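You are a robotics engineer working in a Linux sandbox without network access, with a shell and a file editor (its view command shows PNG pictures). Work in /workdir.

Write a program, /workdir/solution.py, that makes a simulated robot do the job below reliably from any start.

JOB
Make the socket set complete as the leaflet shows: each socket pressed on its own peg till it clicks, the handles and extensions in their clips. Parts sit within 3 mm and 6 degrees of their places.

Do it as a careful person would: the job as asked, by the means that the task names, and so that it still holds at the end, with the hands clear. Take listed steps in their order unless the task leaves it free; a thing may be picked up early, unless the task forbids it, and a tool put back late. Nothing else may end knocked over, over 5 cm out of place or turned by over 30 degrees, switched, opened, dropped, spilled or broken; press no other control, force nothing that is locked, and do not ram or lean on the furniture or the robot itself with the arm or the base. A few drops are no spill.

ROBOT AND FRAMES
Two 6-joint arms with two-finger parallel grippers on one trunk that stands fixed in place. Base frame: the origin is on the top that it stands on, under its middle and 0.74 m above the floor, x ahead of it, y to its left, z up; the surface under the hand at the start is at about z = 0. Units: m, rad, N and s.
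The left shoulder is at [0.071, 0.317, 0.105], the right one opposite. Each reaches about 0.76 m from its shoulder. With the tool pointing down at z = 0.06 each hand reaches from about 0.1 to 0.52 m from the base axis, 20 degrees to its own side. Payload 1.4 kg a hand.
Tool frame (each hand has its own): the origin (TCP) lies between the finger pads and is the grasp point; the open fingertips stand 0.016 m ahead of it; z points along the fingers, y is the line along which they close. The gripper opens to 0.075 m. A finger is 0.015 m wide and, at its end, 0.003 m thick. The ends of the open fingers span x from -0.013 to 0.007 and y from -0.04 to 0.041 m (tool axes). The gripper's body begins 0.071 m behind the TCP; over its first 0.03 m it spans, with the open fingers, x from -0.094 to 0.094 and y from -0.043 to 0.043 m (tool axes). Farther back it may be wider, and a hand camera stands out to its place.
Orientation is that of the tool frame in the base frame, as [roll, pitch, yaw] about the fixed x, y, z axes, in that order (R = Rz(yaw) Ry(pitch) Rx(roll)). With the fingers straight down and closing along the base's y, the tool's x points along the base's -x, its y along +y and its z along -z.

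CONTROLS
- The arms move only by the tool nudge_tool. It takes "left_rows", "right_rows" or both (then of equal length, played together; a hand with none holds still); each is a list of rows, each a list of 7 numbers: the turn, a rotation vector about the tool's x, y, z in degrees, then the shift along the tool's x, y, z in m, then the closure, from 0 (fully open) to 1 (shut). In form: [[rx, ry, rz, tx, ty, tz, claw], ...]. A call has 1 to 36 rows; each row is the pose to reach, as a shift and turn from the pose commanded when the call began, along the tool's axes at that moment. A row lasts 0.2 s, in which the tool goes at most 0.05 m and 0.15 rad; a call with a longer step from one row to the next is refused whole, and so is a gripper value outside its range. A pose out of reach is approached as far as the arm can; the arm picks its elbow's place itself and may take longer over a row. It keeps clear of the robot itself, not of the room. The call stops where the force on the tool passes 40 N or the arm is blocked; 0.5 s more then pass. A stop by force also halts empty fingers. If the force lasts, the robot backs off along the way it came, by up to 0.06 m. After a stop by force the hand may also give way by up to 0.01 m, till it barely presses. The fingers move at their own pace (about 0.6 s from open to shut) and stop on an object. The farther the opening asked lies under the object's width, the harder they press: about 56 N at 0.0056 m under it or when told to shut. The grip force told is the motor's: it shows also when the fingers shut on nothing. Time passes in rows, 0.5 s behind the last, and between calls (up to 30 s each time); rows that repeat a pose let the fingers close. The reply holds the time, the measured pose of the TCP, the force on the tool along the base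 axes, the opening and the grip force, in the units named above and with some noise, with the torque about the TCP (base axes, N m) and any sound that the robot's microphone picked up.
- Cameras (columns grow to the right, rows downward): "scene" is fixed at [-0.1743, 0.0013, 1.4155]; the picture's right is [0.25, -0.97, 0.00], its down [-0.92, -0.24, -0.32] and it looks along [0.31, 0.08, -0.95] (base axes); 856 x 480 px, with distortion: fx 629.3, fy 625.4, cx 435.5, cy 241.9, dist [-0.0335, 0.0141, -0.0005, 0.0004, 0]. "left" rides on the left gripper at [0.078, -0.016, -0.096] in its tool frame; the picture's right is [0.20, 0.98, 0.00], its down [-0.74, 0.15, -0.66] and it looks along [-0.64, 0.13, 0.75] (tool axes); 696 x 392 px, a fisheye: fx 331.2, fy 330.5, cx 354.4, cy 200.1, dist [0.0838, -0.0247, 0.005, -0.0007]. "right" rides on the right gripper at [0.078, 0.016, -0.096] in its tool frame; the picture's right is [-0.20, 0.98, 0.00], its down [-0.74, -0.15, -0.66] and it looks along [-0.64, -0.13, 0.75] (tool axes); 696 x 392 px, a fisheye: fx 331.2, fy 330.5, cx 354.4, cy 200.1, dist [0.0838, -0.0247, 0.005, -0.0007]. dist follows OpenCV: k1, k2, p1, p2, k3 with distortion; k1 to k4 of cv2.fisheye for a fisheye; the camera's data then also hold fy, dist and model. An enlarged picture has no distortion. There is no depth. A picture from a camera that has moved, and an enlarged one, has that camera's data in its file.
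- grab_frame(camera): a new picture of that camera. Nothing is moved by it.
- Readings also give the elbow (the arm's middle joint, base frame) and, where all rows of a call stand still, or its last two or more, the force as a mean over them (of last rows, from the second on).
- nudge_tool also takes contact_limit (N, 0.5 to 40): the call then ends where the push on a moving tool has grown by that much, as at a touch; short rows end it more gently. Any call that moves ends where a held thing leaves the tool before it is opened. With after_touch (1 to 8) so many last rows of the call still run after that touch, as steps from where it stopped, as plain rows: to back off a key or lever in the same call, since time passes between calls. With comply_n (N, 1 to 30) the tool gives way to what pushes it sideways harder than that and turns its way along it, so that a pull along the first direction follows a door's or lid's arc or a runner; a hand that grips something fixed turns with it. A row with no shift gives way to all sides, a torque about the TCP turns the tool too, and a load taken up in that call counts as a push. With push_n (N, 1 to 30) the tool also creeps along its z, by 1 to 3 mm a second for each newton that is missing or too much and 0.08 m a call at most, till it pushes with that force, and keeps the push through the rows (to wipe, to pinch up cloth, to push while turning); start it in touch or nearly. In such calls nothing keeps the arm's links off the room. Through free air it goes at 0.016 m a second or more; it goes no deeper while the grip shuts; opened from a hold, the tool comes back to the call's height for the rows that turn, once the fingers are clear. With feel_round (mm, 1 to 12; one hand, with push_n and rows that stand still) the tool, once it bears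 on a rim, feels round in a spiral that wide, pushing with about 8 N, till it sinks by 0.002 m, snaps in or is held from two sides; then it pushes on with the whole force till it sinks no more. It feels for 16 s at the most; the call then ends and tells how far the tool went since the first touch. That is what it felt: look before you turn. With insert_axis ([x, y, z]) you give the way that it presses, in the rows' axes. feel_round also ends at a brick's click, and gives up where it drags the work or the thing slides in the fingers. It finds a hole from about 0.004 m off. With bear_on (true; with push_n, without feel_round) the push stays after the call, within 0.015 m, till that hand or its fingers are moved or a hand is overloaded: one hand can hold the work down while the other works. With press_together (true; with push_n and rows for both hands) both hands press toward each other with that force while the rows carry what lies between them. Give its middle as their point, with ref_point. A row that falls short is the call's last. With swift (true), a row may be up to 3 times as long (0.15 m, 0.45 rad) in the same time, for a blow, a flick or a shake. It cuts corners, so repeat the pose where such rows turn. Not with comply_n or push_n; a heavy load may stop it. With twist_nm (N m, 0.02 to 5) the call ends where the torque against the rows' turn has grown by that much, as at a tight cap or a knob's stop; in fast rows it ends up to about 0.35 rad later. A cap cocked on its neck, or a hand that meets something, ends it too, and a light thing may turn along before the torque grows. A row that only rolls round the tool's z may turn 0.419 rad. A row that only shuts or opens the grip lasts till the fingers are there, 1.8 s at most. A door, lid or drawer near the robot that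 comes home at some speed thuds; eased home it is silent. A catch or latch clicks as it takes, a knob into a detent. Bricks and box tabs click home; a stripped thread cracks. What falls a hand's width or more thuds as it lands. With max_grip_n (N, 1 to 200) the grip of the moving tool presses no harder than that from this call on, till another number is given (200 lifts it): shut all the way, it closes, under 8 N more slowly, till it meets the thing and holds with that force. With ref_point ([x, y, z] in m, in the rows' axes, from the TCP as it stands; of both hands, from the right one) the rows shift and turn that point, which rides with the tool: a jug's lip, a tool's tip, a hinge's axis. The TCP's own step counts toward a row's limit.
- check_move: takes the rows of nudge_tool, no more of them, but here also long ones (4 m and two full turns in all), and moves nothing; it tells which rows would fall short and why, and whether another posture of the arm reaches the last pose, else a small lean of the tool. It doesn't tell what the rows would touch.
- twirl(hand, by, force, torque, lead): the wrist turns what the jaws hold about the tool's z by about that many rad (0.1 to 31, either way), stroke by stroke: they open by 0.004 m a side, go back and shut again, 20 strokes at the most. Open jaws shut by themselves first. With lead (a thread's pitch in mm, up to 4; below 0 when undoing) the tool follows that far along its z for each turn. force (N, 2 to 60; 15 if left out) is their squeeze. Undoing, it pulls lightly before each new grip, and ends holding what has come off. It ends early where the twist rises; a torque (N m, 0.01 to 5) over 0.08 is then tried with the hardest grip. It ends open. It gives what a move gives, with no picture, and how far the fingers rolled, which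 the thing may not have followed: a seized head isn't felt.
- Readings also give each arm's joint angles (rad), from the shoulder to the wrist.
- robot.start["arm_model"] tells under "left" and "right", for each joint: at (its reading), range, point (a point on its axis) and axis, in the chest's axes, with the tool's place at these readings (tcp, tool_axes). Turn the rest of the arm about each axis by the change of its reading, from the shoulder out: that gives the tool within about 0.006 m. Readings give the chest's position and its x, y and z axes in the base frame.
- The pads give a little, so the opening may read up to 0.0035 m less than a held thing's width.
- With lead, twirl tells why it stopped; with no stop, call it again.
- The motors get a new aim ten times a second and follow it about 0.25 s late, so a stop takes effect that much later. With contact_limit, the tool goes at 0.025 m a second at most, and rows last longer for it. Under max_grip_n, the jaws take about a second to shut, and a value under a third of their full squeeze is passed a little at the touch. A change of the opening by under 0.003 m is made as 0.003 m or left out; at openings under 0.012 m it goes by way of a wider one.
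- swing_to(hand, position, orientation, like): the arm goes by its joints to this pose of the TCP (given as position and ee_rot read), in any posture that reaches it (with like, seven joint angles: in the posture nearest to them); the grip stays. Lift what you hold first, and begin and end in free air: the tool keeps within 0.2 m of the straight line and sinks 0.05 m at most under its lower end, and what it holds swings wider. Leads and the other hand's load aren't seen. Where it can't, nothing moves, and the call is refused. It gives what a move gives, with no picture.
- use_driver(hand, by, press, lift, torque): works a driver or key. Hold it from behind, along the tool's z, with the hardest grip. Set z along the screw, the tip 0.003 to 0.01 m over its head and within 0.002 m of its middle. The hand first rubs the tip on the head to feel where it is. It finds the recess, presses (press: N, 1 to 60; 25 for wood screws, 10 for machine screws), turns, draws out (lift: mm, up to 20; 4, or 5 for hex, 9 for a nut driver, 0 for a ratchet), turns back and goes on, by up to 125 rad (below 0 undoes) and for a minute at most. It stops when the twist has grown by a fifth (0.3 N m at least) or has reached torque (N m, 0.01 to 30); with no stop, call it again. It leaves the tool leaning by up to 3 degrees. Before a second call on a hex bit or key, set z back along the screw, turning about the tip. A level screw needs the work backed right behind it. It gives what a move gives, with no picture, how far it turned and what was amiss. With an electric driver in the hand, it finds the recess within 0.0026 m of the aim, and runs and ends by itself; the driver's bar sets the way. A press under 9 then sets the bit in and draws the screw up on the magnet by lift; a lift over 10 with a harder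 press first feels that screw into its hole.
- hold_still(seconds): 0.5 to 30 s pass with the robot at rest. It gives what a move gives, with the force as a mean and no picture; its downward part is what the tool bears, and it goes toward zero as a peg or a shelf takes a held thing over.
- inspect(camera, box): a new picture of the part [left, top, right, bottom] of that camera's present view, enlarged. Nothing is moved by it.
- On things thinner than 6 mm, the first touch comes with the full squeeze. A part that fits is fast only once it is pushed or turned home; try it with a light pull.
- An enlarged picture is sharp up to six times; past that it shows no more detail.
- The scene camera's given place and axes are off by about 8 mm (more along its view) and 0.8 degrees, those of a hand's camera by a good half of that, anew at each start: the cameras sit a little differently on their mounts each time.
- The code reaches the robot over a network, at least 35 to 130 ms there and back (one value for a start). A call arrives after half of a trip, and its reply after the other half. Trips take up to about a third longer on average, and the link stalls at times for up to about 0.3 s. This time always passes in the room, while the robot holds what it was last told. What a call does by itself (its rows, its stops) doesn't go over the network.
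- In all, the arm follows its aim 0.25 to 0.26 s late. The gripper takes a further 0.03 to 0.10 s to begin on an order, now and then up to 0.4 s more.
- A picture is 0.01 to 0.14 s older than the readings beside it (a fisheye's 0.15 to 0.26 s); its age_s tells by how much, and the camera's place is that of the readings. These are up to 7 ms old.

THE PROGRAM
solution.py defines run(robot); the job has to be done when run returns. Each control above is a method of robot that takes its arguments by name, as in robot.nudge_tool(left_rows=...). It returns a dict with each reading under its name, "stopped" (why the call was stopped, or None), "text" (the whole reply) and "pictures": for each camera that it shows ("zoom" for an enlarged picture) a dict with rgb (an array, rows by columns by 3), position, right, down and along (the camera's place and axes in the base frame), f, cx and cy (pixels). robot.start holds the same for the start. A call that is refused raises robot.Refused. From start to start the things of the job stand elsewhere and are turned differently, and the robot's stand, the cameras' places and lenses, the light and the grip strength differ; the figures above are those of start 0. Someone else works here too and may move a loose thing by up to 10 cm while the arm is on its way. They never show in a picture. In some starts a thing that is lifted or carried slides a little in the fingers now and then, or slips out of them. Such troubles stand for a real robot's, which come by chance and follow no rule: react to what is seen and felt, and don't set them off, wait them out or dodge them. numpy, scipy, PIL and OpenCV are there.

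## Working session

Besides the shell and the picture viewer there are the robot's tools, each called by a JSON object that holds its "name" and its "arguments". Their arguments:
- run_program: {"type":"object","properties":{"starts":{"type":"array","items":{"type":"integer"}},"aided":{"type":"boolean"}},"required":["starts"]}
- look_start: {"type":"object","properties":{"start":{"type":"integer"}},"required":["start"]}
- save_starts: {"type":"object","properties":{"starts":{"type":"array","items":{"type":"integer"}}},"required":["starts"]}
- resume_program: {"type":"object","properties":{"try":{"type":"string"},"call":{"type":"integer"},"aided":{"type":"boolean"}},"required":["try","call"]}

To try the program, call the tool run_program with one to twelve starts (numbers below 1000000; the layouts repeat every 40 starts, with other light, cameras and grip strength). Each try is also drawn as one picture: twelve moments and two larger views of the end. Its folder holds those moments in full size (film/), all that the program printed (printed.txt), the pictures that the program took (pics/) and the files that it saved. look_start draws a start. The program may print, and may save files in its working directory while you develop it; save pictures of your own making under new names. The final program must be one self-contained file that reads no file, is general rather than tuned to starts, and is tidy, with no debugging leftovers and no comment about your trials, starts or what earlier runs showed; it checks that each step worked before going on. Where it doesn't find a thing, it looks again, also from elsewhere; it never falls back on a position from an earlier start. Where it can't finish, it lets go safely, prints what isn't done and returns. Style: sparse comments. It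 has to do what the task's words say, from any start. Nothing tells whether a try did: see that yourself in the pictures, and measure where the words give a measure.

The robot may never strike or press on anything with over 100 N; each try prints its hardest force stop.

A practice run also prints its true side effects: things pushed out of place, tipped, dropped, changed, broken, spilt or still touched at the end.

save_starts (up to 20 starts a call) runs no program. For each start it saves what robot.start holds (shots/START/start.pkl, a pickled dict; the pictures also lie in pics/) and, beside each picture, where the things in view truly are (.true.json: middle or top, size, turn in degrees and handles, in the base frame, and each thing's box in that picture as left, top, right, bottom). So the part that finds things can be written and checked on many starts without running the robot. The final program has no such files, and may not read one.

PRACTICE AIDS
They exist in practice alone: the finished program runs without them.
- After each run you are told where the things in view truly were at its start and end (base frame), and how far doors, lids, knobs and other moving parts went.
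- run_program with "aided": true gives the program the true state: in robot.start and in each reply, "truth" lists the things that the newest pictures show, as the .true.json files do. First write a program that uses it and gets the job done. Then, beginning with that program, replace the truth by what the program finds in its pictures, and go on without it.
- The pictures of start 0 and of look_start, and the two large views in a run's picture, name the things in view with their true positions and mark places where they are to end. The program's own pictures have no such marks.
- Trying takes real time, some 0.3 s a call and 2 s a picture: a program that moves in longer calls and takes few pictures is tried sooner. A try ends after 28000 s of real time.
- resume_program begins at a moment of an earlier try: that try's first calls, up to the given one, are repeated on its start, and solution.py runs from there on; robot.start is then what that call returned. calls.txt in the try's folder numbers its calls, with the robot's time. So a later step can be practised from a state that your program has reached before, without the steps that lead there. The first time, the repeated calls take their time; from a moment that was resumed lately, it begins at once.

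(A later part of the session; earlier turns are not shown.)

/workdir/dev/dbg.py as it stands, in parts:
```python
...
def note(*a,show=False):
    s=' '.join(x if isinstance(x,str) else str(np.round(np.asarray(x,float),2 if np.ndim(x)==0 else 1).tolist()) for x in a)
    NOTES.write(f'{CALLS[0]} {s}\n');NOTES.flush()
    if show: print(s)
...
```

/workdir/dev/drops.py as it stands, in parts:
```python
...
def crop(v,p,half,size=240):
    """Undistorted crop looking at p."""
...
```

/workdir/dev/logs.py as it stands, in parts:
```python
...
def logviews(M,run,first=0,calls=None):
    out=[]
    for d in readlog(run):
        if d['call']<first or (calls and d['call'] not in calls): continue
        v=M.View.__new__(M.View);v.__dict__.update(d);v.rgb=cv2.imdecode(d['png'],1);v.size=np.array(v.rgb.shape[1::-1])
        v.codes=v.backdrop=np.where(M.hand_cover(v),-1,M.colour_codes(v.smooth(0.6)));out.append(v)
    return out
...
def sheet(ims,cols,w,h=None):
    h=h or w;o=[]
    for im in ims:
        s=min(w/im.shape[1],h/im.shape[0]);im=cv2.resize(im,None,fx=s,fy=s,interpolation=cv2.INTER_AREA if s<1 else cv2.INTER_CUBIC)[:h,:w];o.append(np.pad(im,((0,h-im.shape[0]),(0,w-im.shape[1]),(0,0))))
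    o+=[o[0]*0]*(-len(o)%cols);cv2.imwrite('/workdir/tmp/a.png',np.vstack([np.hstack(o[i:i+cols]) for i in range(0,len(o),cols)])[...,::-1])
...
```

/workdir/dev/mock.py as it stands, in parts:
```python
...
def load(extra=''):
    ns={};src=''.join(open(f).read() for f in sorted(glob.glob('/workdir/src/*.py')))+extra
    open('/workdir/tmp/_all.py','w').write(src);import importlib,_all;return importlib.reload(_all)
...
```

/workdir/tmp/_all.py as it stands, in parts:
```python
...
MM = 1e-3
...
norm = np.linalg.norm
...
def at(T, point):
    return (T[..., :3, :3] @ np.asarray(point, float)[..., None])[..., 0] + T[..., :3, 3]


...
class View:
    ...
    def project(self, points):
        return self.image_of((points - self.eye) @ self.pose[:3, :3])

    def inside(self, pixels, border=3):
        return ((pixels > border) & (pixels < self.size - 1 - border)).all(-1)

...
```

{"name": "run_program", "arguments": {"starts": [442,447,455,460,466,471], "aided": true}}

```text
start 442: the program ran to its end; ended at 1825 s after 920 calls; force stops 0; side effects: none; picture: runs/063_start442/film.png
truly, at the start (base frame, m): socket holder middle [0.3, -0.267, 0.018], turned -82.0 degrees; ratchet handle middle [0.246, 0.187, 0.017], turned 6.0 degrees; short extension middle [0.336, -0.605, 0.01], turned -49.0 degrees; long extension middle [0.24, -0.719, 0.009], turned 4.0 degrees; spinner handle middle [0.419, 0.041, 0.013], turned -88.0 degrees; red-banded socket middle [0.055, -0.11, 0.021], turned -114.0 degrees; orange-banded socket middle [0.053, -0.632, 0.021], turned -15.0 degrees; yellow-banded socket middle [0.225, 0.033, 0.021], turned 73.0 degrees; green-banded socket middle [0.233, -0.565, 0.021], turned 70.0 degrees; teal-banded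 socket middle [0.283, 0.101, 0.019], turned -155.0 degrees; blue-banded socket middle [0.049, -0.478, 0.019], turned -118.0 degrees; purple-banded socket middle [0.08, 0.045, 0.019], turned 6.0 degrees; pink-banded socket middle [0.195, -0.505, 0.019], turned 132.0 degrees; brown-banded socket middle [0.228, -0.024, 0.019], turned -24.0 degrees; white-banded socket middle [0.139, -0.577, 0.019], turned -48.0 degrees; black-banded socket middle [0.186, 0.129, 0.019], turned 95.0 degrees
truly, at the end (base frame, m): socket holder middle [0.3, -0.267, 0.018], turned -82.0 degrees; ratchet handle middle [0.253, -0.217, 0.036], turned -81.0 degrees; short extension middle [0.28, -0.393, 0.031], turned -82.0 degrees; long extension middle [0.203, -0.191, 0.031], turned -82.0 degrees; spinner handle middle [0.23, -0.364, 0.031], turned -82.0 degrees; red-banded socket middle [0.355, -0.106, 0.033], turned -57.0 degrees; orange-banded socket middle [0.363, -0.159, 0.033], turned 151.0 degrees; yellow-banded socket middle [0.37, -0.209, 0.033], turned 103.0 degrees; green-banded socket middle [0.377, -0.255, 0.033], turned 76.0 degrees; teal-banded socket middle [0.383, -0.298, 0.031], turned 91.0 degrees; blue-banded socket middle [0.389, -0.338, 0.031], turned -112.0 degrees; purple-banded socket middle [0.395, -0.374, 0.031], turned -101.0 degrees; pink-banded socket middle [0.4, -0.408, 0.031], turned 127.0 degrees; brown-banded socket middle [0.291, -0.114, 0.031], turned -50.0 degrees; white-banded socket middle [0.298, -0.157, 0.031], turned 52.0 degrees; black-banded socket middle [0.304, -0.2, 0.031], turned 39.0 degrees
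The set is complete.
real 1397 calls 920

start 447: the program ran to its end; ended at 2100 s after 1089 calls; force stops 0; side effects: none; picture: runs/063_start447/film.png
truly, at the start (base frame, m): socket holder middle [0.313, -0.025, 0.018], turned -88.0 degrees; ratchet handle middle [0.247, 0.441, 0.017], turned -9.0 degrees; short extension middle [0.427, -0.331, 0.01], turned -104.0 degrees; long extension middle [0.414, -0.486, 0.009], turned 25.0 degrees; spinner handle middle [0.446, 0.301, 0.013], turned -95.0 degrees; red-banded socket middle [0.124, 0.102, 0.021], turned -70.0 degrees; orange-banded socket middle [0.176, -0.391, 0.021], turned -34.0 degrees; yellow-banded socket middle [0.289, 0.294, 0.021], turned 69.0 degrees; green-banded socket middle [0.303, -0.321, 0.021], turned 71.0 degrees; teal-banded socket middle [0.355, 0.34, 0.019], turned -154.0 degrees; blue-banded socket middle [0.149, -0.205, 0.019], turned -126.0 degrees; purple-banded socket middle [0.167, 0.284, 0.019], turned -24.0 degrees; pink-banded socket middle [0.422, -0.255, 0.019], turned 172.0 degrees; brown-banded socket middle [0.141, 0.179, 0.019], turned -56.0 degrees; white-banded socket middle [0.204, -0.259, 0.019], turned -46.0 degrees; black-banded socket middle [0.282, 0.372, 0.019], turned 137.0 degrees
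truly, at the end (base frame, m): socket holder middle [0.313, -0.025, 0.018], turned -88.0 degrees; ratchet handle middle [0.273, 0.03, 0.036], turned -88.0 degrees; short extension middle [0.279, -0.15, 0.031], turned -89.0 degrees; long extension middle [0.226, 0.062, 0.031], turned -87.0 degrees; spinner handle middle [0.231, -0.115, 0.031], turned -88.0 degrees; red-banded socket middle [0.386, 0.128, 0.033], turned -16.0 degrees; orange-banded socket middle [0.388, 0.074, 0.033], turned -1.0 degrees; yellow-banded socket middle [0.389, 0.024, 0.033], turned 13.0 degrees; green-banded socket middle [0.391, -0.023, 0.033], turned 135.0 degrees; teal-banded socket middle [0.393, -0.066, 0.031], turned -152.0 degrees; blue-banded socket middle [0.394, -0.106, 0.031], turned -43.0 degrees; purple-banded socket middle [0.395, -0.143, 0.031], turned -90.0 degrees; pink-banded socket middle [0.396, -0.177, 0.031], turned -123.0 degrees; brown-banded socket middle [0.322, 0.127, 0.031], turned -61.0 degrees; white-banded socket middle [0.324, 0.084, 0.031], turned 134.0 degrees; black-banded socket middle [0.325, 0.041, 0.031], turned 72.0 degrees
The set is complete.
real 1600 calls 1089

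start 455: the program ran to its end; ended at 2026 s after 978 calls; force stops 0; side effects: none; picture: runs/063_start455/film.png
truly, at the start (base frame, m): socket holder middle [0.276, -0.224, 0.018], turned -85.0 degrees; ratchet handle middle [0.245, 0.243, 0.017], turned -13.0 degrees; short extension middle [0.355, -0.583, 0.01], turned -83.0 degrees; long extension middle [0.323, -0.666, 0.009], turned -1.0 degrees; spinner handle middle [0.513, 0.058, 0.013], turned -115.0 degrees; red-banded socket middle [0.152, 0.02, 0.021], turned -71.0 degrees; orange-banded socket middle [0.096, -0.535, 0.021], turned 28.0 degrees; yellow-banded socket middle [0.279, 0.099, 0.021], turned 68.0 degrees; green-banded socket middle [0.3, -0.523, 0.021], turned 75.0 degrees; teal-banded socket middle [0.342, 0.152, 0.019], turned -137.0 degrees; blue-banded socket middle [0.168, -0.483, 0.019], turned -103.0 degrees; purple-banded socket middle [0.156, 0.088, 0.019], turned 19.0 degrees; pink-banded socket middle [0.368, -0.457, 0.019], turned -177.0 degrees; brown-banded socket middle [0.08, -0.038, 0.019], turned -12.0 degrees; white-banded socket middle [0.161, -0.533, 0.019], turned -72.0 degrees; black-banded socket middle [0.281, 0.161, 0.019], turned 118.0 degrees
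truly, at the end (base frame, m): socket holder middle [0.276, -0.224, 0.018], turned -85.0 degrees; ratchet handle middle [0.233, -0.173, 0.036], turned -85.0 degrees; short extension middle [0.25, -0.35, 0.031], turned -85.0 degrees; long extension middle [0.185, -0.142, 0.031], turned -85.0 degrees; spinner handle middle [0.201, -0.318, 0.031], turned -85.0 degrees; red-banded socket middle [0.341, -0.067, 0.033], turned 29.0 degrees; orange-banded socket middle [0.345, -0.121, 0.033], turned 178.0 degrees; yellow-banded socket middle [0.35, -0.171, 0.033], turned 66.0 degrees; green-banded socket middle [0.354, -0.218, 0.033], turned 172.0 degrees; teal-banded socket middle [0.358, -0.261, 0.031], turned -139.0 degrees; blue-banded socket middle [0.361, -0.301, 0.031], turned -95.0 degrees; purple-banded socket middle [0.365, -0.337, 0.031], turned 79.0 degrees; pink-banded socket middle [0.368, -0.371, 0.031], turned 132.0 degrees; brown-banded socket middle [0.277, -0.072, 0.031], turned -44.0 degrees; white-banded socket middle [0.281, -0.115, 0.031], turned -166.0 degrees; black-banded socket middle [0.285, -0.158, 0.031], turned 66.0 degrees
The set is complete.
real 1489 calls 978

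start 460: the program ran to its end; ended at 2141 s after 1081 calls; force stops 0; side effects: none; picture: runs/063_start460/film.png
truly, at the start (base frame, m): socket holder middle [0.331, -0.22, 0.018], turned -88.0 degrees; ratchet handle middle [0.367, 0.27, 0.017], turned -9.0 degrees; short extension middle [0.368, -0.548, 0.01], turned -104.0 degrees; long extension middle [0.193, -0.666, 0.009], turned -20.0 degrees; spinner handle middle [0.426, 0.117, 0.013], turned -88.0 degrees; red-banded socket middle [0.101, 0.002, 0.021], turned -57.0 degrees; orange-banded socket middle [0.14, -0.544, 0.021], turned -38.0 degrees; yellow-banded socket middle [0.278, 0.094, 0.021], turned 71.0 degrees; green-banded socket middle [0.274, -0.516, 0.021], turned 70.0 degrees; teal-banded socket middle [0.352, 0.148, 0.019], turned -114.0 degrees; blue-banded socket middle [0.17, -0.432, 0.019], turned -77.0 degrees; purple-banded socket middle [0.168, 0.076, 0.019], turned 7.0 degrees; pink-banded socket middle [0.433, -0.454, 0.019], turned 136.0 degrees; brown-banded socket middle [0.218, 0.09, 0.019], turned -50.0 degrees; white-banded socket middle [0.202, -0.519, 0.019], turned -31.0 degrees; black-banded socket middle [0.219, 0.145, 0.019], turned 142.0 degrees
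truly, at the end (base frame, m): socket holder middle [0.331, -0.22, 0.018], turned -88.0 degrees; ratchet handle middle [0.29, -0.164, 0.036], turned -88.0 degrees; short extension middle [0.298, -0.344, 0.031], turned -87.0 degrees; long extension middle [0.243, -0.133, 0.031], turned -88.0 degrees; spinner handle middle [0.25, -0.309, 0.031], turned -88.0 degrees; red-banded socket middle [0.403, -0.066, 0.033], turned 52.0 degrees; orange-banded socket middle [0.405, -0.12, 0.033], turned 114.0 degrees; yellow-banded socket middle [0.407, -0.171, 0.033], turned 80.0 degrees; green-banded socket middle [0.409, -0.217, 0.033], turned -128.0 degrees; teal-banded socket middle [0.41, -0.261, 0.031], turned -106.0 degrees; blue-banded socket middle [0.412, -0.301, 0.031], turned -72.0 degrees; purple-banded socket middle [0.413, -0.337, 0.031], turned -123.0 degrees; pink-banded socket middle [0.414, -0.371, 0.031], turned 144.0 degrees; brown-banded socket middle [0.339, -0.067, 0.031], turned -41.0 degrees; white-banded socket middle [0.341, -0.11, 0.031], turned 4.0 degrees; black-banded socket middle [0.342, -0.154, 0.032], turned 96.0 degrees
The set is complete.
real 1634 calls 1081

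start 466: the program ran to its end; ended at 3570 s after 1700 calls; force stops 0; side effects: none; picture: runs/063_start466/film.png
truly, at the start (base frame, m): socket holder middle [0.284, -0.208, 0.018], turned -91.0 degrees; ratchet handle middle [0.367, 0.264, 0.017], turned -3.0 degrees; short extension middle [0.469, -0.544, 0.01], turned -115.0 degrees; long extension middle [0.212, -0.684, 0.009], turned -22.0 degrees; spinner handle middle [0.47, 0.107, 0.013], turned -87.0 degrees; red-banded socket middle [0.087, -0.048, 0.021], turned -120.0 degrees; orange-banded socket middle [0.096, -0.493, 0.021], turned -18.0 degrees; yellow-banded socket middle [0.195, 0.033, 0.021], turned 76.0 degrees; green-banded socket middle [0.292, -0.511, 0.021], turned 77.0 degrees; teal-banded socket middle [0.407, 0.089, 0.019], turned -155.0 degrees; blue-banded socket middle [0.207, -0.467, 0.019], turned -84.0 degrees; purple-banded socket middle [0.106, 0.054, 0.019], turned 9.0 degrees; pink-banded socket middle [0.383, -0.49, 0.019], turned 143.0 degrees; brown-banded socket middle [0.309, 0.11, 0.019], turned -29.0 degrees; white-banded socket middle [0.2, -0.516, 0.019], turned -32.0 degrees; black-banded socket middle [0.166, 0.11, 0.019], turned 147.0 degrees
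truly, at the end (base frame, m): socket holder middle [0.284, -0.208, 0.018], turned -91.0 degrees; ratchet handle middle [0.246, -0.151, 0.036], turned -91.0 degrees; short extension middle [0.243, -0.33, 0.031], turned -91.0 degrees; long extension middle [0.201, -0.118, 0.031], turned -91.0 degrees; spinner handle middle [0.199, -0.294, 0.031], turned -91.0 degrees; red-banded socket middle [0.364, -0.059, 0.033], turned -148.0 degrees; orange-banded socket middle [0.363, -0.113, 0.033], turned 124.0 degrees; yellow-banded socket middle [0.362, -0.163, 0.033], turned 83.0 degrees; green-banded socket middle [0.362, -0.21, 0.033], turned 177.0 degrees; teal-banded socket middle [0.361, -0.253, 0.031], turned -134.0 degrees; blue-banded socket middle [0.36, -0.294, 0.032], turned -84.0 degrees; purple-banded socket middle [0.242, -0.549, 0.019], turned -83.0 degrees; pink-banded socket middle [0.359, -0.365, 0.031], turned 154.0 degrees; brown-banded socket middle [0.3, -0.056, 0.031], turned -66.0 degrees; white-banded socket middle [0.299, -0.1, 0.031], turned 160.0 degrees; black-banded socket middle [0.299, -0.143, 0.031], turned 136.0 degrees
()})
    ~~~~~~~~~~~~^^^^^^^^^^^^^^^^^^^^^^^^^^^^^^^^^^^^^^^^^^^^^^^^^^^^^^^
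  File "solution.py", line 819, in command
    self.reply = getattr(self.robot, control)(**arguments)
                 ~~~~~~~~~~~~~~~~~~~~~~~~~~~~^^^^^^^^^^^^^
  File "solution.py", line 2224, in f
    if CALLS[0]>1700: raise KeyboardInterrupt('call cap')
                      ^^^^^^^^^^^^^^^^^^^^^^^^^^^^^^^^^^^
KeyboardInterrupt: call cap

real 2557 calls 1701

start 471: the program ran to its end; ended at 3331 s after 1700 calls; force stops 0; side effects: set stub is still touched; picture: runs/063_start471/film.png
truly, at the start (base frame, m): socket holder middle [0.309, -0.232, 0.018], turned -90.0 degrees; ratchet handle middle [0.236, 0.264, 0.017], turned -2.0 degrees; short extension middle [0.423, -0.56, 0.01], turned -83.0 degrees; long extension middle [0.396, -0.681, 0.009], turned 26.0 degrees; spinner handle middle [0.419, 0.102, 0.013], turned -88.0 degrees; red-banded socket middle [0.128, -0.056, 0.021], turned -80.0 degrees; orange-banded socket middle [0.157, -0.553, 0.021], turned -22.0 degrees; yellow-banded socket middle [0.292, 0.09, 0.021], turned 59.0 degrees; green-banded socket middle [0.295, -0.516, 0.021], turned 59.0 degrees; teal-banded socket middle [0.364, 0.172, 0.019], turned -135.0 degrees; blue-banded socket middle [0.106, -0.439, 0.019], turned -84.0 degrees; purple-banded socket middle [0.308, 0.203, 0.019], turned 11.0 degrees; pink-banded socket middle [0.363, -0.46, 0.019], turned 154.0 degrees; brown-banded socket middle [0.259, 0.146, 0.019], turned -15.0 degrees; white-banded socket middle [0.158, -0.413, 0.019], turned -45.0 degrees; black-banded socket middle [0.187, 0.143, 0.019], turned 132.0 degrees
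truly, at the end (base frame, m): socket holder middle [0.309, -0.231, 0.018], turned -90.0 degrees; ratchet handle middle [0.236, 0.264, 0.017], turned -2.0 degrees; short extension middle [0.27, -0.357, 0.052], turned -90.0 degrees; long extension middle [0.396, -0.681, 0.009], turned 26.0 degrees; spinner handle middle [0.419, 0.102, 0.013], turned -88.0 degrees; red-banded socket middle [0.388, -0.081, 0.033], turned -124.0 degrees; orange-banded socket middle [0.388, -0.135, 0.033], turned 104.0 degrees; yellow-banded socket middle [0.388, -0.186, 0.033], turned 100.0 degrees; green-banded socket middle [0.387, -0.232, 0.033], turned 154.0 degrees; teal-banded socket middle [0.387, -0.276, 0.031], turned -113.0 degrees; blue-banded socket middle [0.387, -0.315, 0.031], turned -119.0 degrees; purple-banded socket middle [0.386, -0.352, 0.031], turned 159.0 degrees; pink-banded socket middle [0.386, -0.386, 0.031], turned 95.0 degrees; brown-banded socket middle [0.324, -0.079, 0.031], turned -40.0 degrees; white-banded socket middle [0.324, -0.123, 0.031], turned 71.0 degrees; black-banded socket middle [0.324, -0.166, 0.031], turned 88.0 degrees
()})
    ~~~~~~~~~~~~^^^^^^^^^^^^^^^^^^^^^^^^^^^^^^^^^^^^^^^^^^^^^^^^^^^^^^^
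  File "solution.py", line 819, in command
    self.reply = getattr(self.robot, control)(**arguments)
                 ~~~~~~~~~~~~~~~~~~~~~~~~~~~~^^^^^^^^^^^^^
  File "solution.py", line 2224, in f
    if CALLS[0]>1700: raise KeyboardInterrupt('call cap')
                      ^^^^^^^^^^^^^^^^^^^^^^^^^^^^^^^^^^^
KeyboardInterrupt: call cap

real 2433 calls 1701
```

```bash
cd /workdir && for s in 466 471; do echo == $s; grep -E "NO WAY|TROUBLE|LEG|PERSIST|TOUR|TEXT.*(pop|stop)" runs/063_start$s/notes.txt | grep -v "home$" | cut -c1-130; done
```

```text
== 466
124 TROUBLE the right arm stopped: short of its aim
167 TROUBLE INJECTED
192 LEG yellow socket left 4.38 rest
225 LEG yellow socket left 9.5 rest
349 TROUBLE INJECTED
371 LEG purple socket right 9.3 rest
380 TROUBLE missed the purple socket
405 LEG purple socket left 4.0 rest
412 TROUBLE missed the purple socket
436 LEG purple socket right 5.52 rest
443 TROUBLE missed the purple socket
467 LEG purple socket left 7.19 rest
474 TROUBLE missed the purple socket
503 LEG purple socket left 8.33 rest
509 TROUBLE missed the purple socket
586     TEXT nudge_tool stopped in row 5 (right hand): the held thing left the tool; the commanded pose is now the measured one
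586 TROUBLE the white socket slipped out of the right hand
608 LEG white socket right 10.23 rest
688 TROUBLE INJECTED
706 LEG grey socket right 8.46 rest
713     TEXT nudge_tool stopped in row 1 (right hand): the held thing left the tool; the commanded pose is now the measured one
713 TROUBLE the grey socket slipped out of the right hand
865 LEG grey socket left 8.07 rest
898 LEG grey socket left 8.26 rest
929 LEG grey socket left 9.01 rest
962 LEG grey socket left 7.03 rest
969 TROUBLE missed the grey socket
994 LEG deep red socket right 9.99 rest
996 TROUBLE the deep red socket is no longer where it was
1022 LEG grey socket right -14.88 rest
1061 LEG grey socket right 7.35 rest
1067     TEXT nudge_tool stopped in row 3 (right hand): the held thing left the tool; the commanded pose is now the measured one
1067 TROUBLE the grey socket slipped out of the right hand
1091 LEG grey socket right 8.64 rest
1124 LEG grey socket right 7.33 rest
1156 LEG grey socket right 7.76 rest
1190 LEG grey socket right 7.01 rest
1221 LEG grey socket right 8.6 rest
1254 LEG deep red socket left 3.9 rest
1290 LEG deep red socket left 9.23 rest
1378 TROUBLE INJECTED
1402 LEG deep green socket right 6.72 rest
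1411     TEXT nudge_tool stopped in row 4 (right hand): the held thing left the tool; the commanded pose is now the measured one
1411 TROUBLE the deep green socket slipped out of the right hand
1437 LEG deep green socket right 9.67 rest
1470 LEG deep green socket right 9.02 rest
1592 LEG spinner handle left 8.47 rest
1602 TROUBLE INJECTED
1658 LEG long extension right 5.72 rest
== 471
168 TROUBLE INJECTED
192 LEG yellow socket left 3.95 rest
231 LEG yellow socket left 7.64 rest
364 LEG purple socket left 13.44 rest
368 TROUBLE the purple socket is no longer where it was
392 LEG purple socket left 12.45 rest
400 TROUBLE INJECTED
424 LEG purple socket left 3.29 rest
459 LEG purple socket right 8.77 rest
592     TEXT nudge_tool stopped in row 5 (right hand): the held thing left the tool; the commanded pose is now the measured one
592 TROUBLE the grey socket slipped out of the right hand
614 LEG grey socket right 9.63 rest
645 LEG grey socket right 9.78 rest
690 TROUBLE INJECTED
852 LEG grey socket right 9.07 rest
858 TROUBLE missed the grey socket
1021 LEG grey socket right 5.57 rest
1023 TROUBLE the grey socket is no longer where it was
1186 LEG grey socket right 6.56 rest
1192 TROUBLE missed the grey socket
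1350 LEG grey socket right 5.36 rest
1356 TROUBLE missed the grey socket
1556 TROUBLE INJECTED
1579 LEG deep green socket right 5.68 rest
1613 LEG deep green socket right 7.02 rest
```

```bash
cd /workdir && awk '$1>=335 && $1<=545' runs/063_start466/notes.txt | grep -v "holder\|  in " | cut -c1-170
```

```text
335     TEXT nudge_tool heard: snap
335   push 14.0 [0.4, 1.0, -0.2] [0.8, -0.3, 15.5]
338 CHECKPOINT blue socket 338
338 LEG purple socket right 13.53 home
341 spot purple socket 0.8 [1.3, 0.0, 0.0]
341    VS est [-379.3, -259.4, -12.0] true [-379.2, -260.5, -12.0] tilt 0.0 yaw 9.0
346   width right -1.51 [0.2, 1.2, 0.4] [-0.0, -170.0, -0.0]
349 TROUBLE INJECTED
365   seek purple socket [43.3, 43.3, 42.8, 44.0, 39.9, 44.8, 44.6] [297.4, 58.4, 17.6] [-0.4, -0.8, -0.3]
371   seek purple socket [50.9, 50.9, 49.6, 49.3, 47.5, 48.1, 49.1] [294.1, 59.2, 17.5] [-0.5, -0.8, -0.3]
371    VS est [-389.0, -59.1, -13.5] true [-405.1, -207.0, -19.0] tilt 90.0 yaw -4.0
371 LEG purple socket right 9.3 rest
375 spot purple socket 0.8 0.86 [2.9, 4.0, 0.0]
375    VS est [-389.0, -59.1, -13.5] true [-405.1, -207.0, -19.0] tilt 90.0 yaw -4.0
379   width right 4.55 [0.4, 0.4, -0.2] [0.0, 90.0, 0.0]
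380 TROUBLE missed the purple socket
399   seek purple socket [46.8, 46.8, 43.7, 47.0, 35.1, 43.9, 37.1] [294.4, 53.6, 14.4] [-0.5, -0.9, -0.1]
405   seek purple socket [48.9, 48.9, 48.7, 52.6, 48.6, 45.6, 52.4] [295.6, 56.1, 14.1] [-0.6, -0.8, -0.1]
405    VS est [-385.9, -57.7, -18.6] true [-405.1, -207.0, -19.0] tilt 90.0 yaw -4.0
405 LEG purple socket left 4.0 rest
408 spot purple socket 0.62 1.81 [-5.8, -1.4, -0.0]
408    VS est [-383.2, -61.1, -18.6] true [-405.1, -207.0, -19.0] tilt 90.0 yaw -4.0
411   width left 4.15 [0.1, -1.6, 1.1] [0.0, -65.0, 0.0]
412 TROUBLE missed the purple socket
430   seek purple socket [55.3, 55.3, 49.9, 50.1, 47.4, 39.8, 51.6] [293.4, 57.8, 18.4] [-0.1, -0.9, -0.4]
436   seek purple socket [50.5, 50.5, 48.4, 48.5, 48.0, 40.9, 50.2] [294.9, 56.2, 16.1] [-0.3, -0.9, -0.2]
436    VS est [-386.1, -58.4, -14.9] true [-405.1, -207.0, -19.0] tilt 90.0 yaw -4.0
436 LEG purple socket right 5.52 rest
438 spot purple socket 0.76 0.4 [-5.5, 7.3, -0.0]
438    VS est [-392.7, -60.7, -14.9] true [-405.1, -207.0, -19.0] tilt 90.0 yaw -4.0
442   width right 3.85 [-0.9, 1.4, -0.7] [0.0, 90.0, 0.0]
443 TROUBLE missed the purple socket
461   seek purple socket [45.5, 45.5, 45.1, 41.8, 42.3, 41.3, 38.3] [291.7, 53.8, 15.7] [0.2, 1.0, -0.2]
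467   seek purple socket [49.6, 49.6, 48.7, 43.2, 46.5, 44.5, 48.1] [292.6, 53.6, 15.2] [-0.2, -1.0, -0.2]
467    VS est [-383.4, -60.8, -18.6] true [-405.1, -207.0, -19.0] tilt 90.0 yaw -4.0
467 LEG purple socket left 7.19 rest
470 spot purple socket 0.65 1.56 [-0.9, -3.5, -0.0]
470    VS est [-380.0, -62.1, -18.6] true [-405.1, -207.0, -19.0] tilt 90.0 yaw -4.0
473   width left 4.09 [-1.1, 0.6, 0.0] [0.0, -65.0, 0.0]
474 TROUBLE missed the purple socket
492   seek purple socket [53.2, 53.2, 47.9, 40.4, 49.0, 50.6, 44.6] [287.6, 52.7, 15.5] [0.1, 1.0, 0.2]
503   seek purple socket [52.3, 52.3, 48.2, 49.5, 47.2, 49.7, 51.8] [286.8, 54.7, 16.1] [0.0, 1.0, 0.2]
503    VS est [-384.7, -66.5, -14.9] true [-405.1, -207.0, -19.0] tilt 90.0 yaw -4.0
503 LEG purple socket left 8.33 rest
505 spot purple socket 0.7 1.31 [-7.4, -4.9, 0.0]
505    VS est [-379.2, -69.6, -14.9] true [-405.1, -207.0, -19.0] tilt 90.0 yaw -4.0
508   width left 4.39 [0.4, -0.6, 0.1] [0.0, 142.0, 0.0]
509 TROUBLE missed the purple socket
512 CHECKPOINT purple socket 512
528   seek purple socket [54.3, 54.3, 49.6, 47.4, 51.3, 47.5, 47.1] [285.4, 57.1, 17.0] [-0.1, -1.0, -0.3]
540   seek purple socket [51.3, 51.3, 50.9, 47.8, 52.3, 46.4, 52.9] [287.8, 53.9, 15.0] [0.2, 1.0, -0.1]
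540    VS est [-383.9, -65.6, -18.6] true [-405.1, -207.0, -19.0] tilt 90.0 yaw -4.0
540 LEG pink socket right 14.61 home
544 spot pink socket 0.76 [0.0, -1.2, 0.0]
544    VS est [127.0, 26.1, -12.0] true [125.8, 25.9, -12.0] tilt 0.0 yaw 143.0
```

```bash
cd /workdir && awk '$1>=680 && $1<=1545' runs/063_start471/notes.txt | grep -v "holder\|  in " | cut -c1-170; cat tmp/vw.py
```

```text
680   seek grey socket [34.6, 34.6, 13.7, 8.8, 13.4, 11.6, 29.5] [145.1, -2.1, 19.5] [-0.0, 0.0, 1.0]
680   identify grey socket 8.52
680    VS est [-201.2, -193.6, -12.0]
680 LEG grey socket right 14.39 home
684 spot grey socket 0.81 [-1.3, -0.6, 0.0]
684    VS est [-200.5, -194.9, -12.0]
687   width right -1.34 [-1.2, -0.0, 0.3] [-0.0, -160.0, -0.0]
690 TROUBLE INJECTED
702   seek grey socket [19.0, 19.0, 14.6, 15.0, 13.5, 15.9, 13.7] [223.7, -121.2, 48.1] [0.3, 0.9, -0.3]
708   seek grey socket [18.3, 18.3, 12.0, 17.2, 14.7, 13.4, 14.7] [227.2, -116.0, 42.1] [0.2, 0.9, -0.3]
738   seek grey socket [14.4, 14.4, 12.3, 13.0, 12.8, 9.9, 13.7] [238.0, -101.5, 27.3] [0.9, 0.2, -0.4]
746   seek grey socket [11.2, 11.2, 7.9, 8.2, 8.4, 10.6, 10.7] [238.7, -101.1, 26.6] [0.9, 0.2, -0.3]
844   seek grey socket [9.7, 9.7, 7.7, 9.2, 7.9, 6.2, 9.7] [233.6, -105.3, 32.3] [0.7, 0.6, -0.4]
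852   seek grey socket [9.4, 9.4, 7.2, 5.8, 7.2, 7.6, 9.0] [237.3, -100.9, 26.7] [0.9, 0.2, -0.4]
852    VS est [-94.8, -101.8, 11.1]
852 LEG grey socket right 9.07 rest
854 spot grey socket 0.1 1.57 [-1.6, -1.5, 0.0]
854    VS est [-94.8, -101.8, 11.1]
857   width right -22.0 [-2.1, -0.8, -0.5] [0.0, -90.0, 0.0]
858 TROUBLE missed the grey socket
873   seek grey socket [11.6, 11.6, 11.2, 8.6, 9.5, 10.8, 13.4] [239.5, -98.8, 24.8] [0.9, 0.3, -0.3]
879   seek grey socket [12.5, 12.5, 10.7, 8.7, 9.8, 11.0, 12.6] [239.7, -99.5, 25.2] [0.9, 0.2, -0.3]
911   seek grey socket [11.0, 11.0, 10.1, 7.7, 8.1, 6.5, 9.4] [240.0, -99.1, 25.4] [0.9, 0.2, -0.3]
919   seek grey socket [10.1, 10.1, 7.5, 7.2, 7.8, 5.4, 8.9] [239.7, -99.8, 25.5] [0.9, 0.2, -0.3]
1012   seek grey socket [8.4, 8.1, 4.6, 6.3, 8.4, 5.2, 5.9] [240.1, -99.6, 25.5] [0.9, 0.2, -0.3]
1021   seek grey socket [8.1, 8.1, 6.4, 7.4, 5.3, 5.0, 6.7] [240.2, -99.2, 25.3] [0.9, 0.2, -0.3]
1021    VS est [-112.3, -90.7, -5.8]
1021 LEG grey socket right 5.57 rest
1023 spot grey socket -0.01 1.79 [-4.9, 3.8, -0.0]
1023 TROUBLE the grey socket is no longer where it was
1037   seek grey socket [14.2, 14.2, 14.1, 8.2, 9.8, 8.8, 8.8] [239.1, -102.0, 25.8] [0.9, 0.2, -0.3]
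1043   seek grey socket [10.6, 10.6, 9.6, 7.1, 7.1, 4.8, 7.3] [239.5, -99.4, 24.8] [0.9, 0.2, -0.3]
1074   seek grey socket [12.5, 12.5, 9.1, 5.9, 9.1, 8.4, 8.0] [239.4, -101.4, 25.4] [0.9, 0.2, -0.3]
1082   seek grey socket [11.8, 11.8, 8.9, 7.7, 9.1, 4.5, 7.5] [239.6, -100.6, 26.0] [0.9, 0.2, -0.4]
1177   seek grey socket [11.6, 11.6, 9.0, 8.2, 7.2, 4.4, 8.6] [239.6, -100.5, 25.8] [0.9, 0.2, -0.3]
1186   seek grey socket [10.3, 10.3, 8.4, 6.3, 8.1, 5.3, 7.4] [239.5, -100.4, 25.5] [0.9, 0.2, -0.3]
1186    VS est [-111.1, -90.7, -5.0]
1186 LEG grey socket right 6.56 rest
1188 spot grey socket 0.27 1.51 [2.3, 0.7, 0.0]
1188    VS est [-111.1, -90.7, -5.0]
1191   width right -22.0 [2.1, 0.0, 1.3] [0.0, -65.0, 0.0]
1192 TROUBLE missed the grey socket
1208   seek grey socket [8.6, 11.0, 7.3, 8.6, 7.0, 7.7, 6.6] [234.8, -101.5, 29.2] [1.0, 0.1, -0.2]
1214   seek grey socket [10.0, 10.0, 8.5, 8.9, 6.3, 5.5, 8.7] [238.6, -100.4, 27.0] [0.8, 0.3, -0.4]
1245   seek grey socket [8.8, 9.9, 7.3, 8.6, 8.7, 8.2, 8.8] [237.8, -99.6, 26.3] [0.9, 0.2, -0.3]
1253   seek grey socket [9.4, 9.4, 7.6, 6.6, 6.4, 5.2, 8.8] [238.6, -99.2, 26.1] [0.9, 0.3, -0.4]
1341   seek grey socket [14.9, 12.9, 14.9, 9.9, 12.1, 7.8, 12.1] [251.8, -356.6, 23.2] [0.0, -1.0, -0.2]
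1350   seek grey socket [11.9, 11.9, 11.3, 9.0, 8.5, 8.3, 11.3] [255.2, -352.4, 26.0] [0.0, 0.9, -0.3]
1350    VS est [138.4, -53.8, -5.0]
1350 LEG grey socket right 5.36 rest
1352 spot grey socket 0.41 1.42 [1.2, 0.4, 0.0]
1352    VS est [138.4, -53.8, -5.0]
1355   width right -22.0 [-1.1, 0.7, -1.0] [0.0, -65.0, 0.0]
1356 TROUBLE missed the grey socket
1358 CHECKPOINT grey socket 1358
1373   seek grey socket [6.3, 5.8, 3.9, 5.1, 5.0, 6.3, 3.2] [255.9, -367.0, 28.9] [-0.1, -0.9, -0.4]
1379   seek grey socket [7.4, 7.4, 4.9, 5.2, 6.5, 4.5, 6.8] [254.6, -366.1, 28.9] [-0.1, -0.9, -0.4]
1407   seek grey socket [21.1, 21.1, 23.0, 17.9, 22.0, 13.9, 16.0] [241.0, -97.6, 23.5] [1.0, 0.1, -0.2]
1413   seek grey socket [14.5, 14.5, 13.7, 9.4, 11.7, 8.9, 10.2] [238.7, -99.5, 25.7] [0.9, 0.3, -0.3]
1507   seek grey socket [12.6, 12.6, 11.0, 9.5, 8.5, 8.0, 10.6] [242.0, -98.9, 24.3] [1.0, 0.0, -0.2]
1515   seek grey socket [11.0, 11.0, 10.0, 9.0, 8.2, 5.2, 8.8] [237.7, -99.4, 25.7] [0.9, 0.2, -0.3]
1515    VS est [-112.2, -91.7, -5.3]
1515 LEG deep red socket right 14.62 home
1517 spot deep red socket 0.69 [1.3, 1.9, 0.0]
1517    VS est [-271.0, -24.1, -12.0]
1520   width right -0.93 [0.1, 0.2, -0.6] [-0.0, -170.0, -0.0]
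1523   hold 1.0 112.0 0.85 [-0.6, 0.5, 0.1] [1.5, 0.0, -1.3]
1525    VS est [3.5, -1.2, 21.7]
1528   down [-0.6, 0.4, 6.8] [0.3, 1.2, 6.7] 57.29
1529     TEXT nudge_tool heard: snap
1529   push 14.0 [0.2, 0.5, 1.0] [1.2, 0.6, 10.4]
1532 CHECKPOINT deep red socket 1532
1532 LEG deep yellow socket right 13.46 home
1534 spot deep yellow socket 0.63 [-1.2, -1.2, 0.0]
1534    VS est [157.9, -47.1, -12.0]
1537   width right -0.87 [-1.5, -0.3, 0.2] [-0.0, -170.0, -0.0]
1540   hold 1.0 120.0 0.92 [-1.4, 0.8, 0.2] [-0.3, 0.8, 0.1]
1542    VS est [1.0, 2.5, 22.1]
1544   down [0.1, 0.6, 6.7] [0.4, -0.6, 7.6] 57.29
1545     TEXT nudge_tool heard: snap
1545   push 14.0 [1.5, 0.9, 0.7] [1.1, -1.2, 13.3]
"""vw.py RUN NAME call,call,... [half]: crops about the part's estimate, with its axis."""
from sys import path,argv;path[:0]=['/workdir/dev']
from drops import *
M=load('\ndef note(*a): pass');from _all import *
ims=[];p=part(M,argv[2]);V=logviews(M,argv[1],calls=[int(c) for c in argv[3].split(',')]);half=float(argv[4]) if len(argv)>4 else .07
P=[v.parts[p.name][0] for v in V];last=next((T for T in P if T is not None),V[0].holder@p.home)
for v,T in zip(V,P):
    last=last if T is None else T
    im,proj=crop(v,at(last,Z*p.length/2),half,380)
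    if T is not None: dots(im,proj(apply(T,np.outer(np.linspace(0,p.length,7),Z))),(0,255,0),2)
    cv2.putText(im,str(v.call),(4,16),0,.5,(255,255,0));ims.append(im)
sheet(ims,min(len(ims),4),380)
```

```bash
cd /workdir && python tmp/vw.py 063_start466 "purple socket" 375,408,438,470 0.09 && cp tmp/a.png tmp/b1.png; grep -n "grey" runs/063_start466/notes.txt | head -20 | cut -c1-160; python tmp/vw.py 063_start471 "grey socket" 854,1023,1188,1352 0.07
```

```text
74:118   identify grey socket 7.51
472:678 LEG grey socket right 14.62 home
473:682 spot grey socket 0.79 [-0.6, 1.9, 0.0]
485:700   seek grey socket [44.7, 44.7, 45.3, 37.9, 40.1, 34.3, 41.5] [384.7, -278.0, 30.1] [0.7, -0.7, -0.3]
489:706   seek grey socket [47.8, 47.8, 46.5, 42.3, 38.0, 49.2, 48.2] [382.4, -285.2, 30.0] [0.9, -0.3, -0.3]
491:706 LEG grey socket right 8.46 rest
493:708 spot grey socket 0.63 1.26 [3.4, 5.9, 0.0]
498:713 TROUBLE the grey socket slipped out of the right hand
506:729   seek grey socket [14.7, 14.7, 12.3, 9.5, 12.2, 10.6, 11.2] [451.7, -255.5, 13.3] [0.4, -0.9, -0.3]
511:737   seek grey socket [17.2, 17.2, 14.3, 13.4, 12.8, 10.2, 12.9] [452.6, -255.3, 11.9] [0.3, -0.9, -0.2]
523:760   seek grey socket [16.7, 16.7, 13.8, 12.1, 12.1, 12.7, 13.0] [453.4, -256.0, 11.0] [0.3, -1.0, -0.1]
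527:766   seek grey socket [18.1, 18.1, 15.1, 10.2, 14.4, 14.7, 14.5] [453.5, -255.6, 11.0] [0.3, -0.9, -0.2]
573:858   seek grey socket [49.2, 49.2, 40.5, 40.8, 35.6, 35.6, 34.8] [144.4, 71.6, 12.2] [0.1, 1.0, -0.3]
577:865   seek grey socket [48.2, 48.2, 40.7, 32.5, 37.0, 34.5, 35.3] [144.5, 71.7, 11.8] [0.1, 1.0, -0.2]
579:865 LEG grey socket left 8.07 rest
581:867 spot grey socket 0.7 1.22 [-0.2, -0.5, -0.0]
593:890   seek grey socket [33.5, 35.6, 33.5, 39.6, 30.0, 35.3, 24.2] [172.9, 71.7, 21.6] [0.3, 0.1, 0.9]
598:898   seek grey socket [35.1, 38.2, 35.1, 36.7, 20.2, 39.5, 40.0] [172.0, 70.1, 21.5] [0.3, 0.0, 0.9]
599:898   identify grey socket 3.26
601:898 LEG grey socket left 8.26 rest
```

View /workdir/tmp/b1.png

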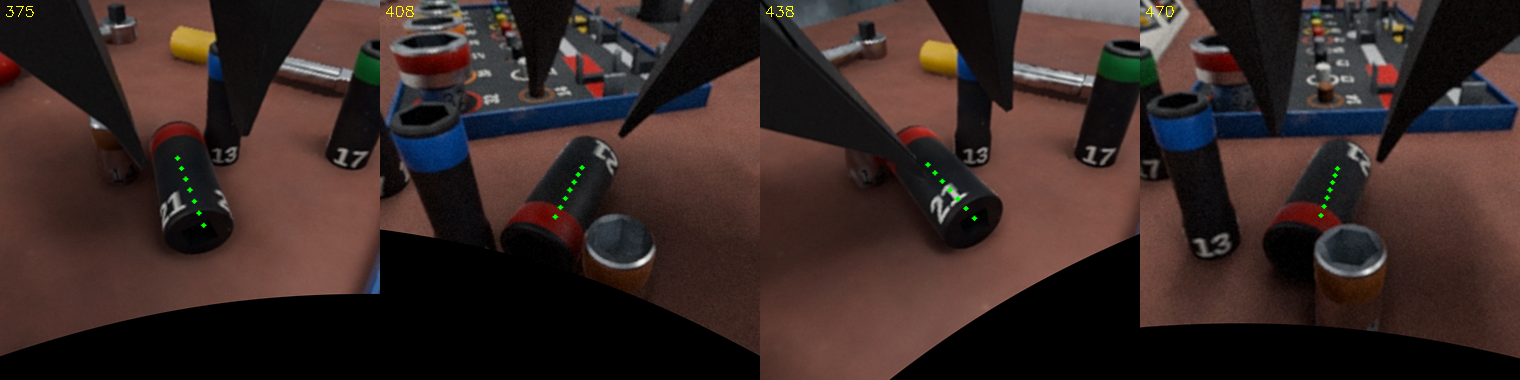

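View /workdir/tmp/a.png

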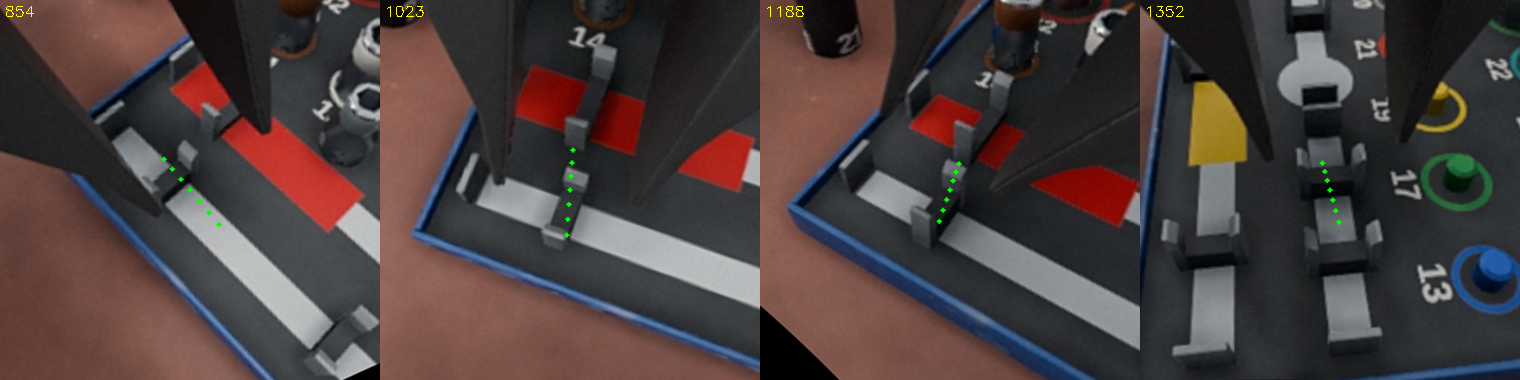

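```bash
cd /workdir && cat > tmp/g3.py <<'E'
from sys import path,argv;path[:0]=['/workdir/dev']
from drops import *
M=load('\ndef note(*a): pass');from _all import *
V=logviews(M,'063_start471',calls=range(691,760));H=V[0].holder;ims=[]
c=at(H,np.array([-75,5,25])*MM)
for v in V:
    if norm(v.eye-c)<.3 and v.inside(v.project(c),30):
        im,proj=crop(v,c,.07,380);cv2.putText(im,str(v.call),(4,16),0,.5,(255,255,0));ims.append(im)
print(len(V),len(ims));sheet(ims[:12],4,380)
E
python tmp/g3.py; cat dev/drops.py; sed -n 1,143p src/b_model.py
```

```text
32 13
import sys,re,glob;sys.path[:0]=['/workdir/dev']
from logs import *
def cases(prefix):
    out=[]
    for d in sorted(glob.glob('/workdir/runs/%s*'%prefix)):
        for l in open(d+'/notes.txt'):
            m=re.match(r'(\d+) DROP (.*) \[(.*)\]',l)
            if m: cur=dict(run=d.split('/')[-1],a=int(m[1]),name=m[2],at=np.array(eval(m[3]))/1e3)
            if 'DROPEND' in l: cur['b']=int(l.split()[0]);out.append(cur)
    return out
def case_views(M,c): return logviews(M,c['run'],calls=range(c['a']+1,c['b']+1))
def case_job(M,c,V):
    ck=min(int(f.split('_')[-1][:-4]) for f in glob.glob(f'/workdir/runs/{c["run"]}/ck_*'));job=offline(M,c['run'],ck)
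    for p in job.world.parts: p.pose,p.seated=V[0].parts[p.name]
    return job
def crop(v,p,half,size=240):
    """Undistorted crop looking at p."""
    z=(p-v.eye)/np.linalg.norm(p-v.eye);x=np.cross(z,[0,0,1.]);x/=np.linalg.norm(x);y=np.cross(z,x)
    g=np.linspace(-half,half,size);P=p+g[None,:,None]*x+g[:,None,None]*y;px=v.project(P).astype(np.float32)
    im=cv2.remap(np.clip(v.rgb*v.gain,0,255).astype(np.uint8),px[...,0],px[...,1],cv2.INTER_CUBIC)
    def proj(Q):
        d=Q-v.eye;d=d/(d@z)[...,None]*np.linalg.norm(p-v.eye);return (np.stack([d@x,d@y],-1)/half+1)*(size-1)/2
    return im,proj
# ---------------------------------------------------------------- the set

COLOURS = dict(red=(190, 45, 40), orange=(215, 120, 40), yellow=(210, 180, 60), green=(55, 140, 70),
               teal=(55, 160, 155), blue=(45, 90, 175), purple=(115, 70, 155), pink=(205, 130, 155),
               brown=(115, 72, 45), white=(205, 208, 205), black=(28, 28, 28), grey=(115, 122, 128),
               plate=(62, 65, 66), steel=(165, 172, 178), rim=(35, 65, 115), table=(135, 95, 85))
# How the parts' surfaces look, from deep shade to full light.
SHADES = dict(red=[(42, 2, 1), (115, 8, 3), (205, 55, 45)], orange=[(72, 32, 1), (160, 72, 3), (220, 120, 40)],
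              yellow=[(62, 46, 1), (155, 120, 4), (210, 180, 65)], green=[(8, 42, 17), (20, 100, 40), (55, 145, 70)],
              teal=[(10, 42, 42), (24, 100, 100), (55, 165, 160)], blue=[(4, 20, 48), (10, 48, 112), (45, 92, 180)],
              purple=[(32, 15, 36), (68, 34, 78), (115, 70, 155)], pink=[(88, 45, 58), (160, 86, 112), (210, 135, 160)],
              brown=[(30, 13, 3), (72, 33, 9), (100, 55, 22)], white=[(96, 91, 88), (150, 146, 142), (225, 225, 222)],
              grey=[(42, 42, 44), (70, 71, 75), (108, 113, 118)], black=[(2, 2, 2), (19, 13, 12), (40, 39, 39)],
              plate=[(28, 29, 30), (42, 43, 44), (50, 52, 53)], rim=[(12, 25, 55), (45, 80, 140)],
              table=[(60, 34, 27), (125, 75, 63), (165, 120, 110)],
              bar=[(120, 122, 125), (175, 178, 180)], clip=[(35, 36, 38), (80, 83, 87)], drive=[(18, 18, 18), (70, 70, 70)],
              steel=[(92, 94, 98), (150, 155, 160), (255, 255, 255)],
              metal=[(14, 15, 16), (60, 65, 70), (140, 145, 150), (255, 255, 255)],
              red_grip=[(55, 3, 2), (150, 15, 10), (205, 60, 52), (180, 72, 64), (135, 42, 37), (105, 22, 21)],
              yellow_grip=[(80, 60, 2), (165, 130, 5), (218, 182, 65), (200, 175, 110), (150, 122, 48)])
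HOLDER_HALF = np.array([185, 112]) * MM
PLATE = 12 * MM
RIM_TOP, RIM_WIDTH = 16 * MM, 3.7 * MM
PEG_RADIUS = 6 * MM
PEG_TOP = 25 * MM
TALLEST = 80 * MM
LEAFLET_SIZE = np.array([0.42, 0.297])
LEAFLET_LEAN = 60 * DEG
LYING = about(Y, np.pi / 2) @ about(Z, np.pi)


@dataclass(eq=False)
class Part:
    """A solid of revolution about its own z axis, as (from, to, radius, colour) sections."""
    name: str
    sections: list
    home: np.ndarray
    pose: np.ndarray = None
    seated: bool = False
    stray: bool = False  # not resting on the table in its ordinary way
    roll: float = 0.0  # about its axis, which only matters for the ratchet
    last_seen: np.ndarray = None
    missing: bool = False  # looked for in vain

    @property
    def length(self):
        return self.sections[-1][1]

    @property
    def radius(self):
        return max(section[2] for section in self.sections)

    @property
    def weights(self):
        return np.array([(z1 - z0) * np.pi * r * r * (1.5e4 if 'grip' in str(colour) else 5e4)
                         for z0, z1, r, colour in self.sections])

    @property
    def weight(self):
        return self.weights.sum()

    @property
    def balance(self):
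        return np.average([(z0 + z1) / 2 for z0, z1, *_ in self.sections], weights=self.weights)

    def radius_at(self, z):
        return next(r for _, z1, r, _ in self.sections if min(z, self.length) <= z1)

    @property
    def middle(self):
        return at(self.pose, Z * self.length / 2)

    @property
    def toppled(self):
        return self.pose[2, 2] < 0.7 if isinstance(self, Socket) else self.roll != 0

    def lose(self):
        self.last_seen, self.pose, self.seated, self.roll = self.middle, None, False, 0.0


class Socket(Part):
    def __init__(self, colour, size, u, v, deep=False):
        height = 66 if deep else 42 if size >= 24 else 38
        top = 0.665 * size + 1
        foot = min(max(top, 11), 15)
        body = 'black' if deep else 'steel'
        sections = [(0, 20, foot, body), (20, height - 14, top, body),
                    (height - 14, height - 2.8, top + 0.12, colour), (height - 2.8, height, top, body)]
        super().__init__(f'{"deep " if deep else ""}{colour} socket', [(a * MM, b * MM, r * MM, c) for a, b, r, c in sections],
                         shift([u * MM, v * MM, PLATE]))
        self.colour, self.deep, self.top_radius = colour, deep, top * MM
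        self.key = self.sections[2]
        self.stances = [np.eye(4), shift(Z * self.radius) @ LYING, shift(Z * self.length) @ about(X, np.pi)]
        self.rest, self.on_its_side, self.upside_down = self.stances
        self.datum, self.clearance = 0.0, 17 * MM
        self.mounts = [(self.home[:3, 3], np.array([PEG_RADIUS, PEG_TOP - PLATE]))]


class Tool(Part):
    """Borders are where its leading colour ends, as (direction, corners of the profile)."""

    def __init__(self, name, sections, home, pitch, clips, grips, borders):
        super().__init__(name, [(a * MM, b * MM, r * MM, c) for a, b, r, c in sections], shift(np.r_[home, 30.5] * MM) @ LYING)
        self.clips, self.grips = np.array(clips) * MM, np.array(grips) * MM
        self.borders = [(way, np.array(corners) * MM) for way, corners in borders]
        self.datum, self.clearance = self.clips.mean(), 14 * MM
        self.key = self.sections[self.sections[0][3] == 'steel']
        self.rest = shift(Z * self.sections[0][2]) @ about(Y, pitch * DEG) @ LYING
        self.stances = [self.rest]
        self.mounts = [(at(self.home, Z * z) - Z * 7.5 * MM, np.array([4 * MM, self.radius_at(z) + 4.7 * MM, 12 * MM]))
                       for z in self.clips]
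        self.mounts += [(at(self.home, Z * z) - Z * 10.5 * MM, np.array([1.5, 8, 8]) * MM)
                        for z in (-3.3 * MM, self.length + 3.3 * MM)]

    def sloped(self, slopes):
        """Motions that raise one end of the tool while it still bears on the other end's clip."""
        pivots = shift(np.outer(np.where(slopes > 0, *self.clips), Z))
        return pivots @ about(Y, slopes) @ inv(pivots)


class Ratchet(Tool):
    """Its drive square stands up from the head."""
    drive, drive_width = np.array([17, 0, 212]) * MM, 12.7 * MM


def make_parts():
    """All parts in the leaflet's order, with their homes in the holder's frame."""
    back_row = zip(('red', 'orange', 'yellow', 'green', 'teal', 'blue', 'purple', 'pink'),
                   (32, 30, 27, 24, 22, 19, 17, 15), (-150.6, -96.75, -46.15, 0.45, 43.7, 83.7, 120.3, 154.4))
    front_row = zip(('brown', 'white', 'black', 'grey', 'red', 'yellow', 'green', 'blue'),
                    (14, 13, 12, 10, 21, 19, 17, 13), (np.arange(8) - 3.5) * 43.33)
    return ([Socket(colour, size, u, 78) for colour, size, u in back_row]
            + [Socket(colour, size, u, 14, deep=u > 0) for colour, size, u in front_row]
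            + [Tool('short extension', [(0, 20, 11, 'steel'), (20, 76, 8, 'steel'), (76, 90, 6.4, 'steel')],
                    (78.9, -38), 3.0, (27.5, 61), (42, 44, 46), [(-1, [(0, 10.5)]), (1, [(90, 6.4)])]),
               Ratchet('ratchet handle', [(0, 98, 12.7, 'red_grip'), (98, 194, 7.5, 'steel'), (194, 230, 18, None)],
                       (-170.3, -38), 0.7, (30, 170), (122,), [(1, [(93, 11.8), (98.3, 8)])]),
               Tool('spinner handle', [(0, 80, 13, 'yellow_grip'), (80, 146, 8, 'steel'), (146, 160, 6.4, 'steel')],
                    (7.8, -84), 0.0, (25, 124.5), (62,), [(1, [(77, 13), (84, 8)])]),
               Tool('long extension', [(0, 20, 11, 'steel'), (20, 146, 8, 'steel'), (146, 160, 6.4, 'steel')],
                    (-168.2, -84), 1.7, (35, 125), (54, 64, 94, 106), [(-1, [(0, 10.5)]), (1, [(160, 6.4)])])])
```

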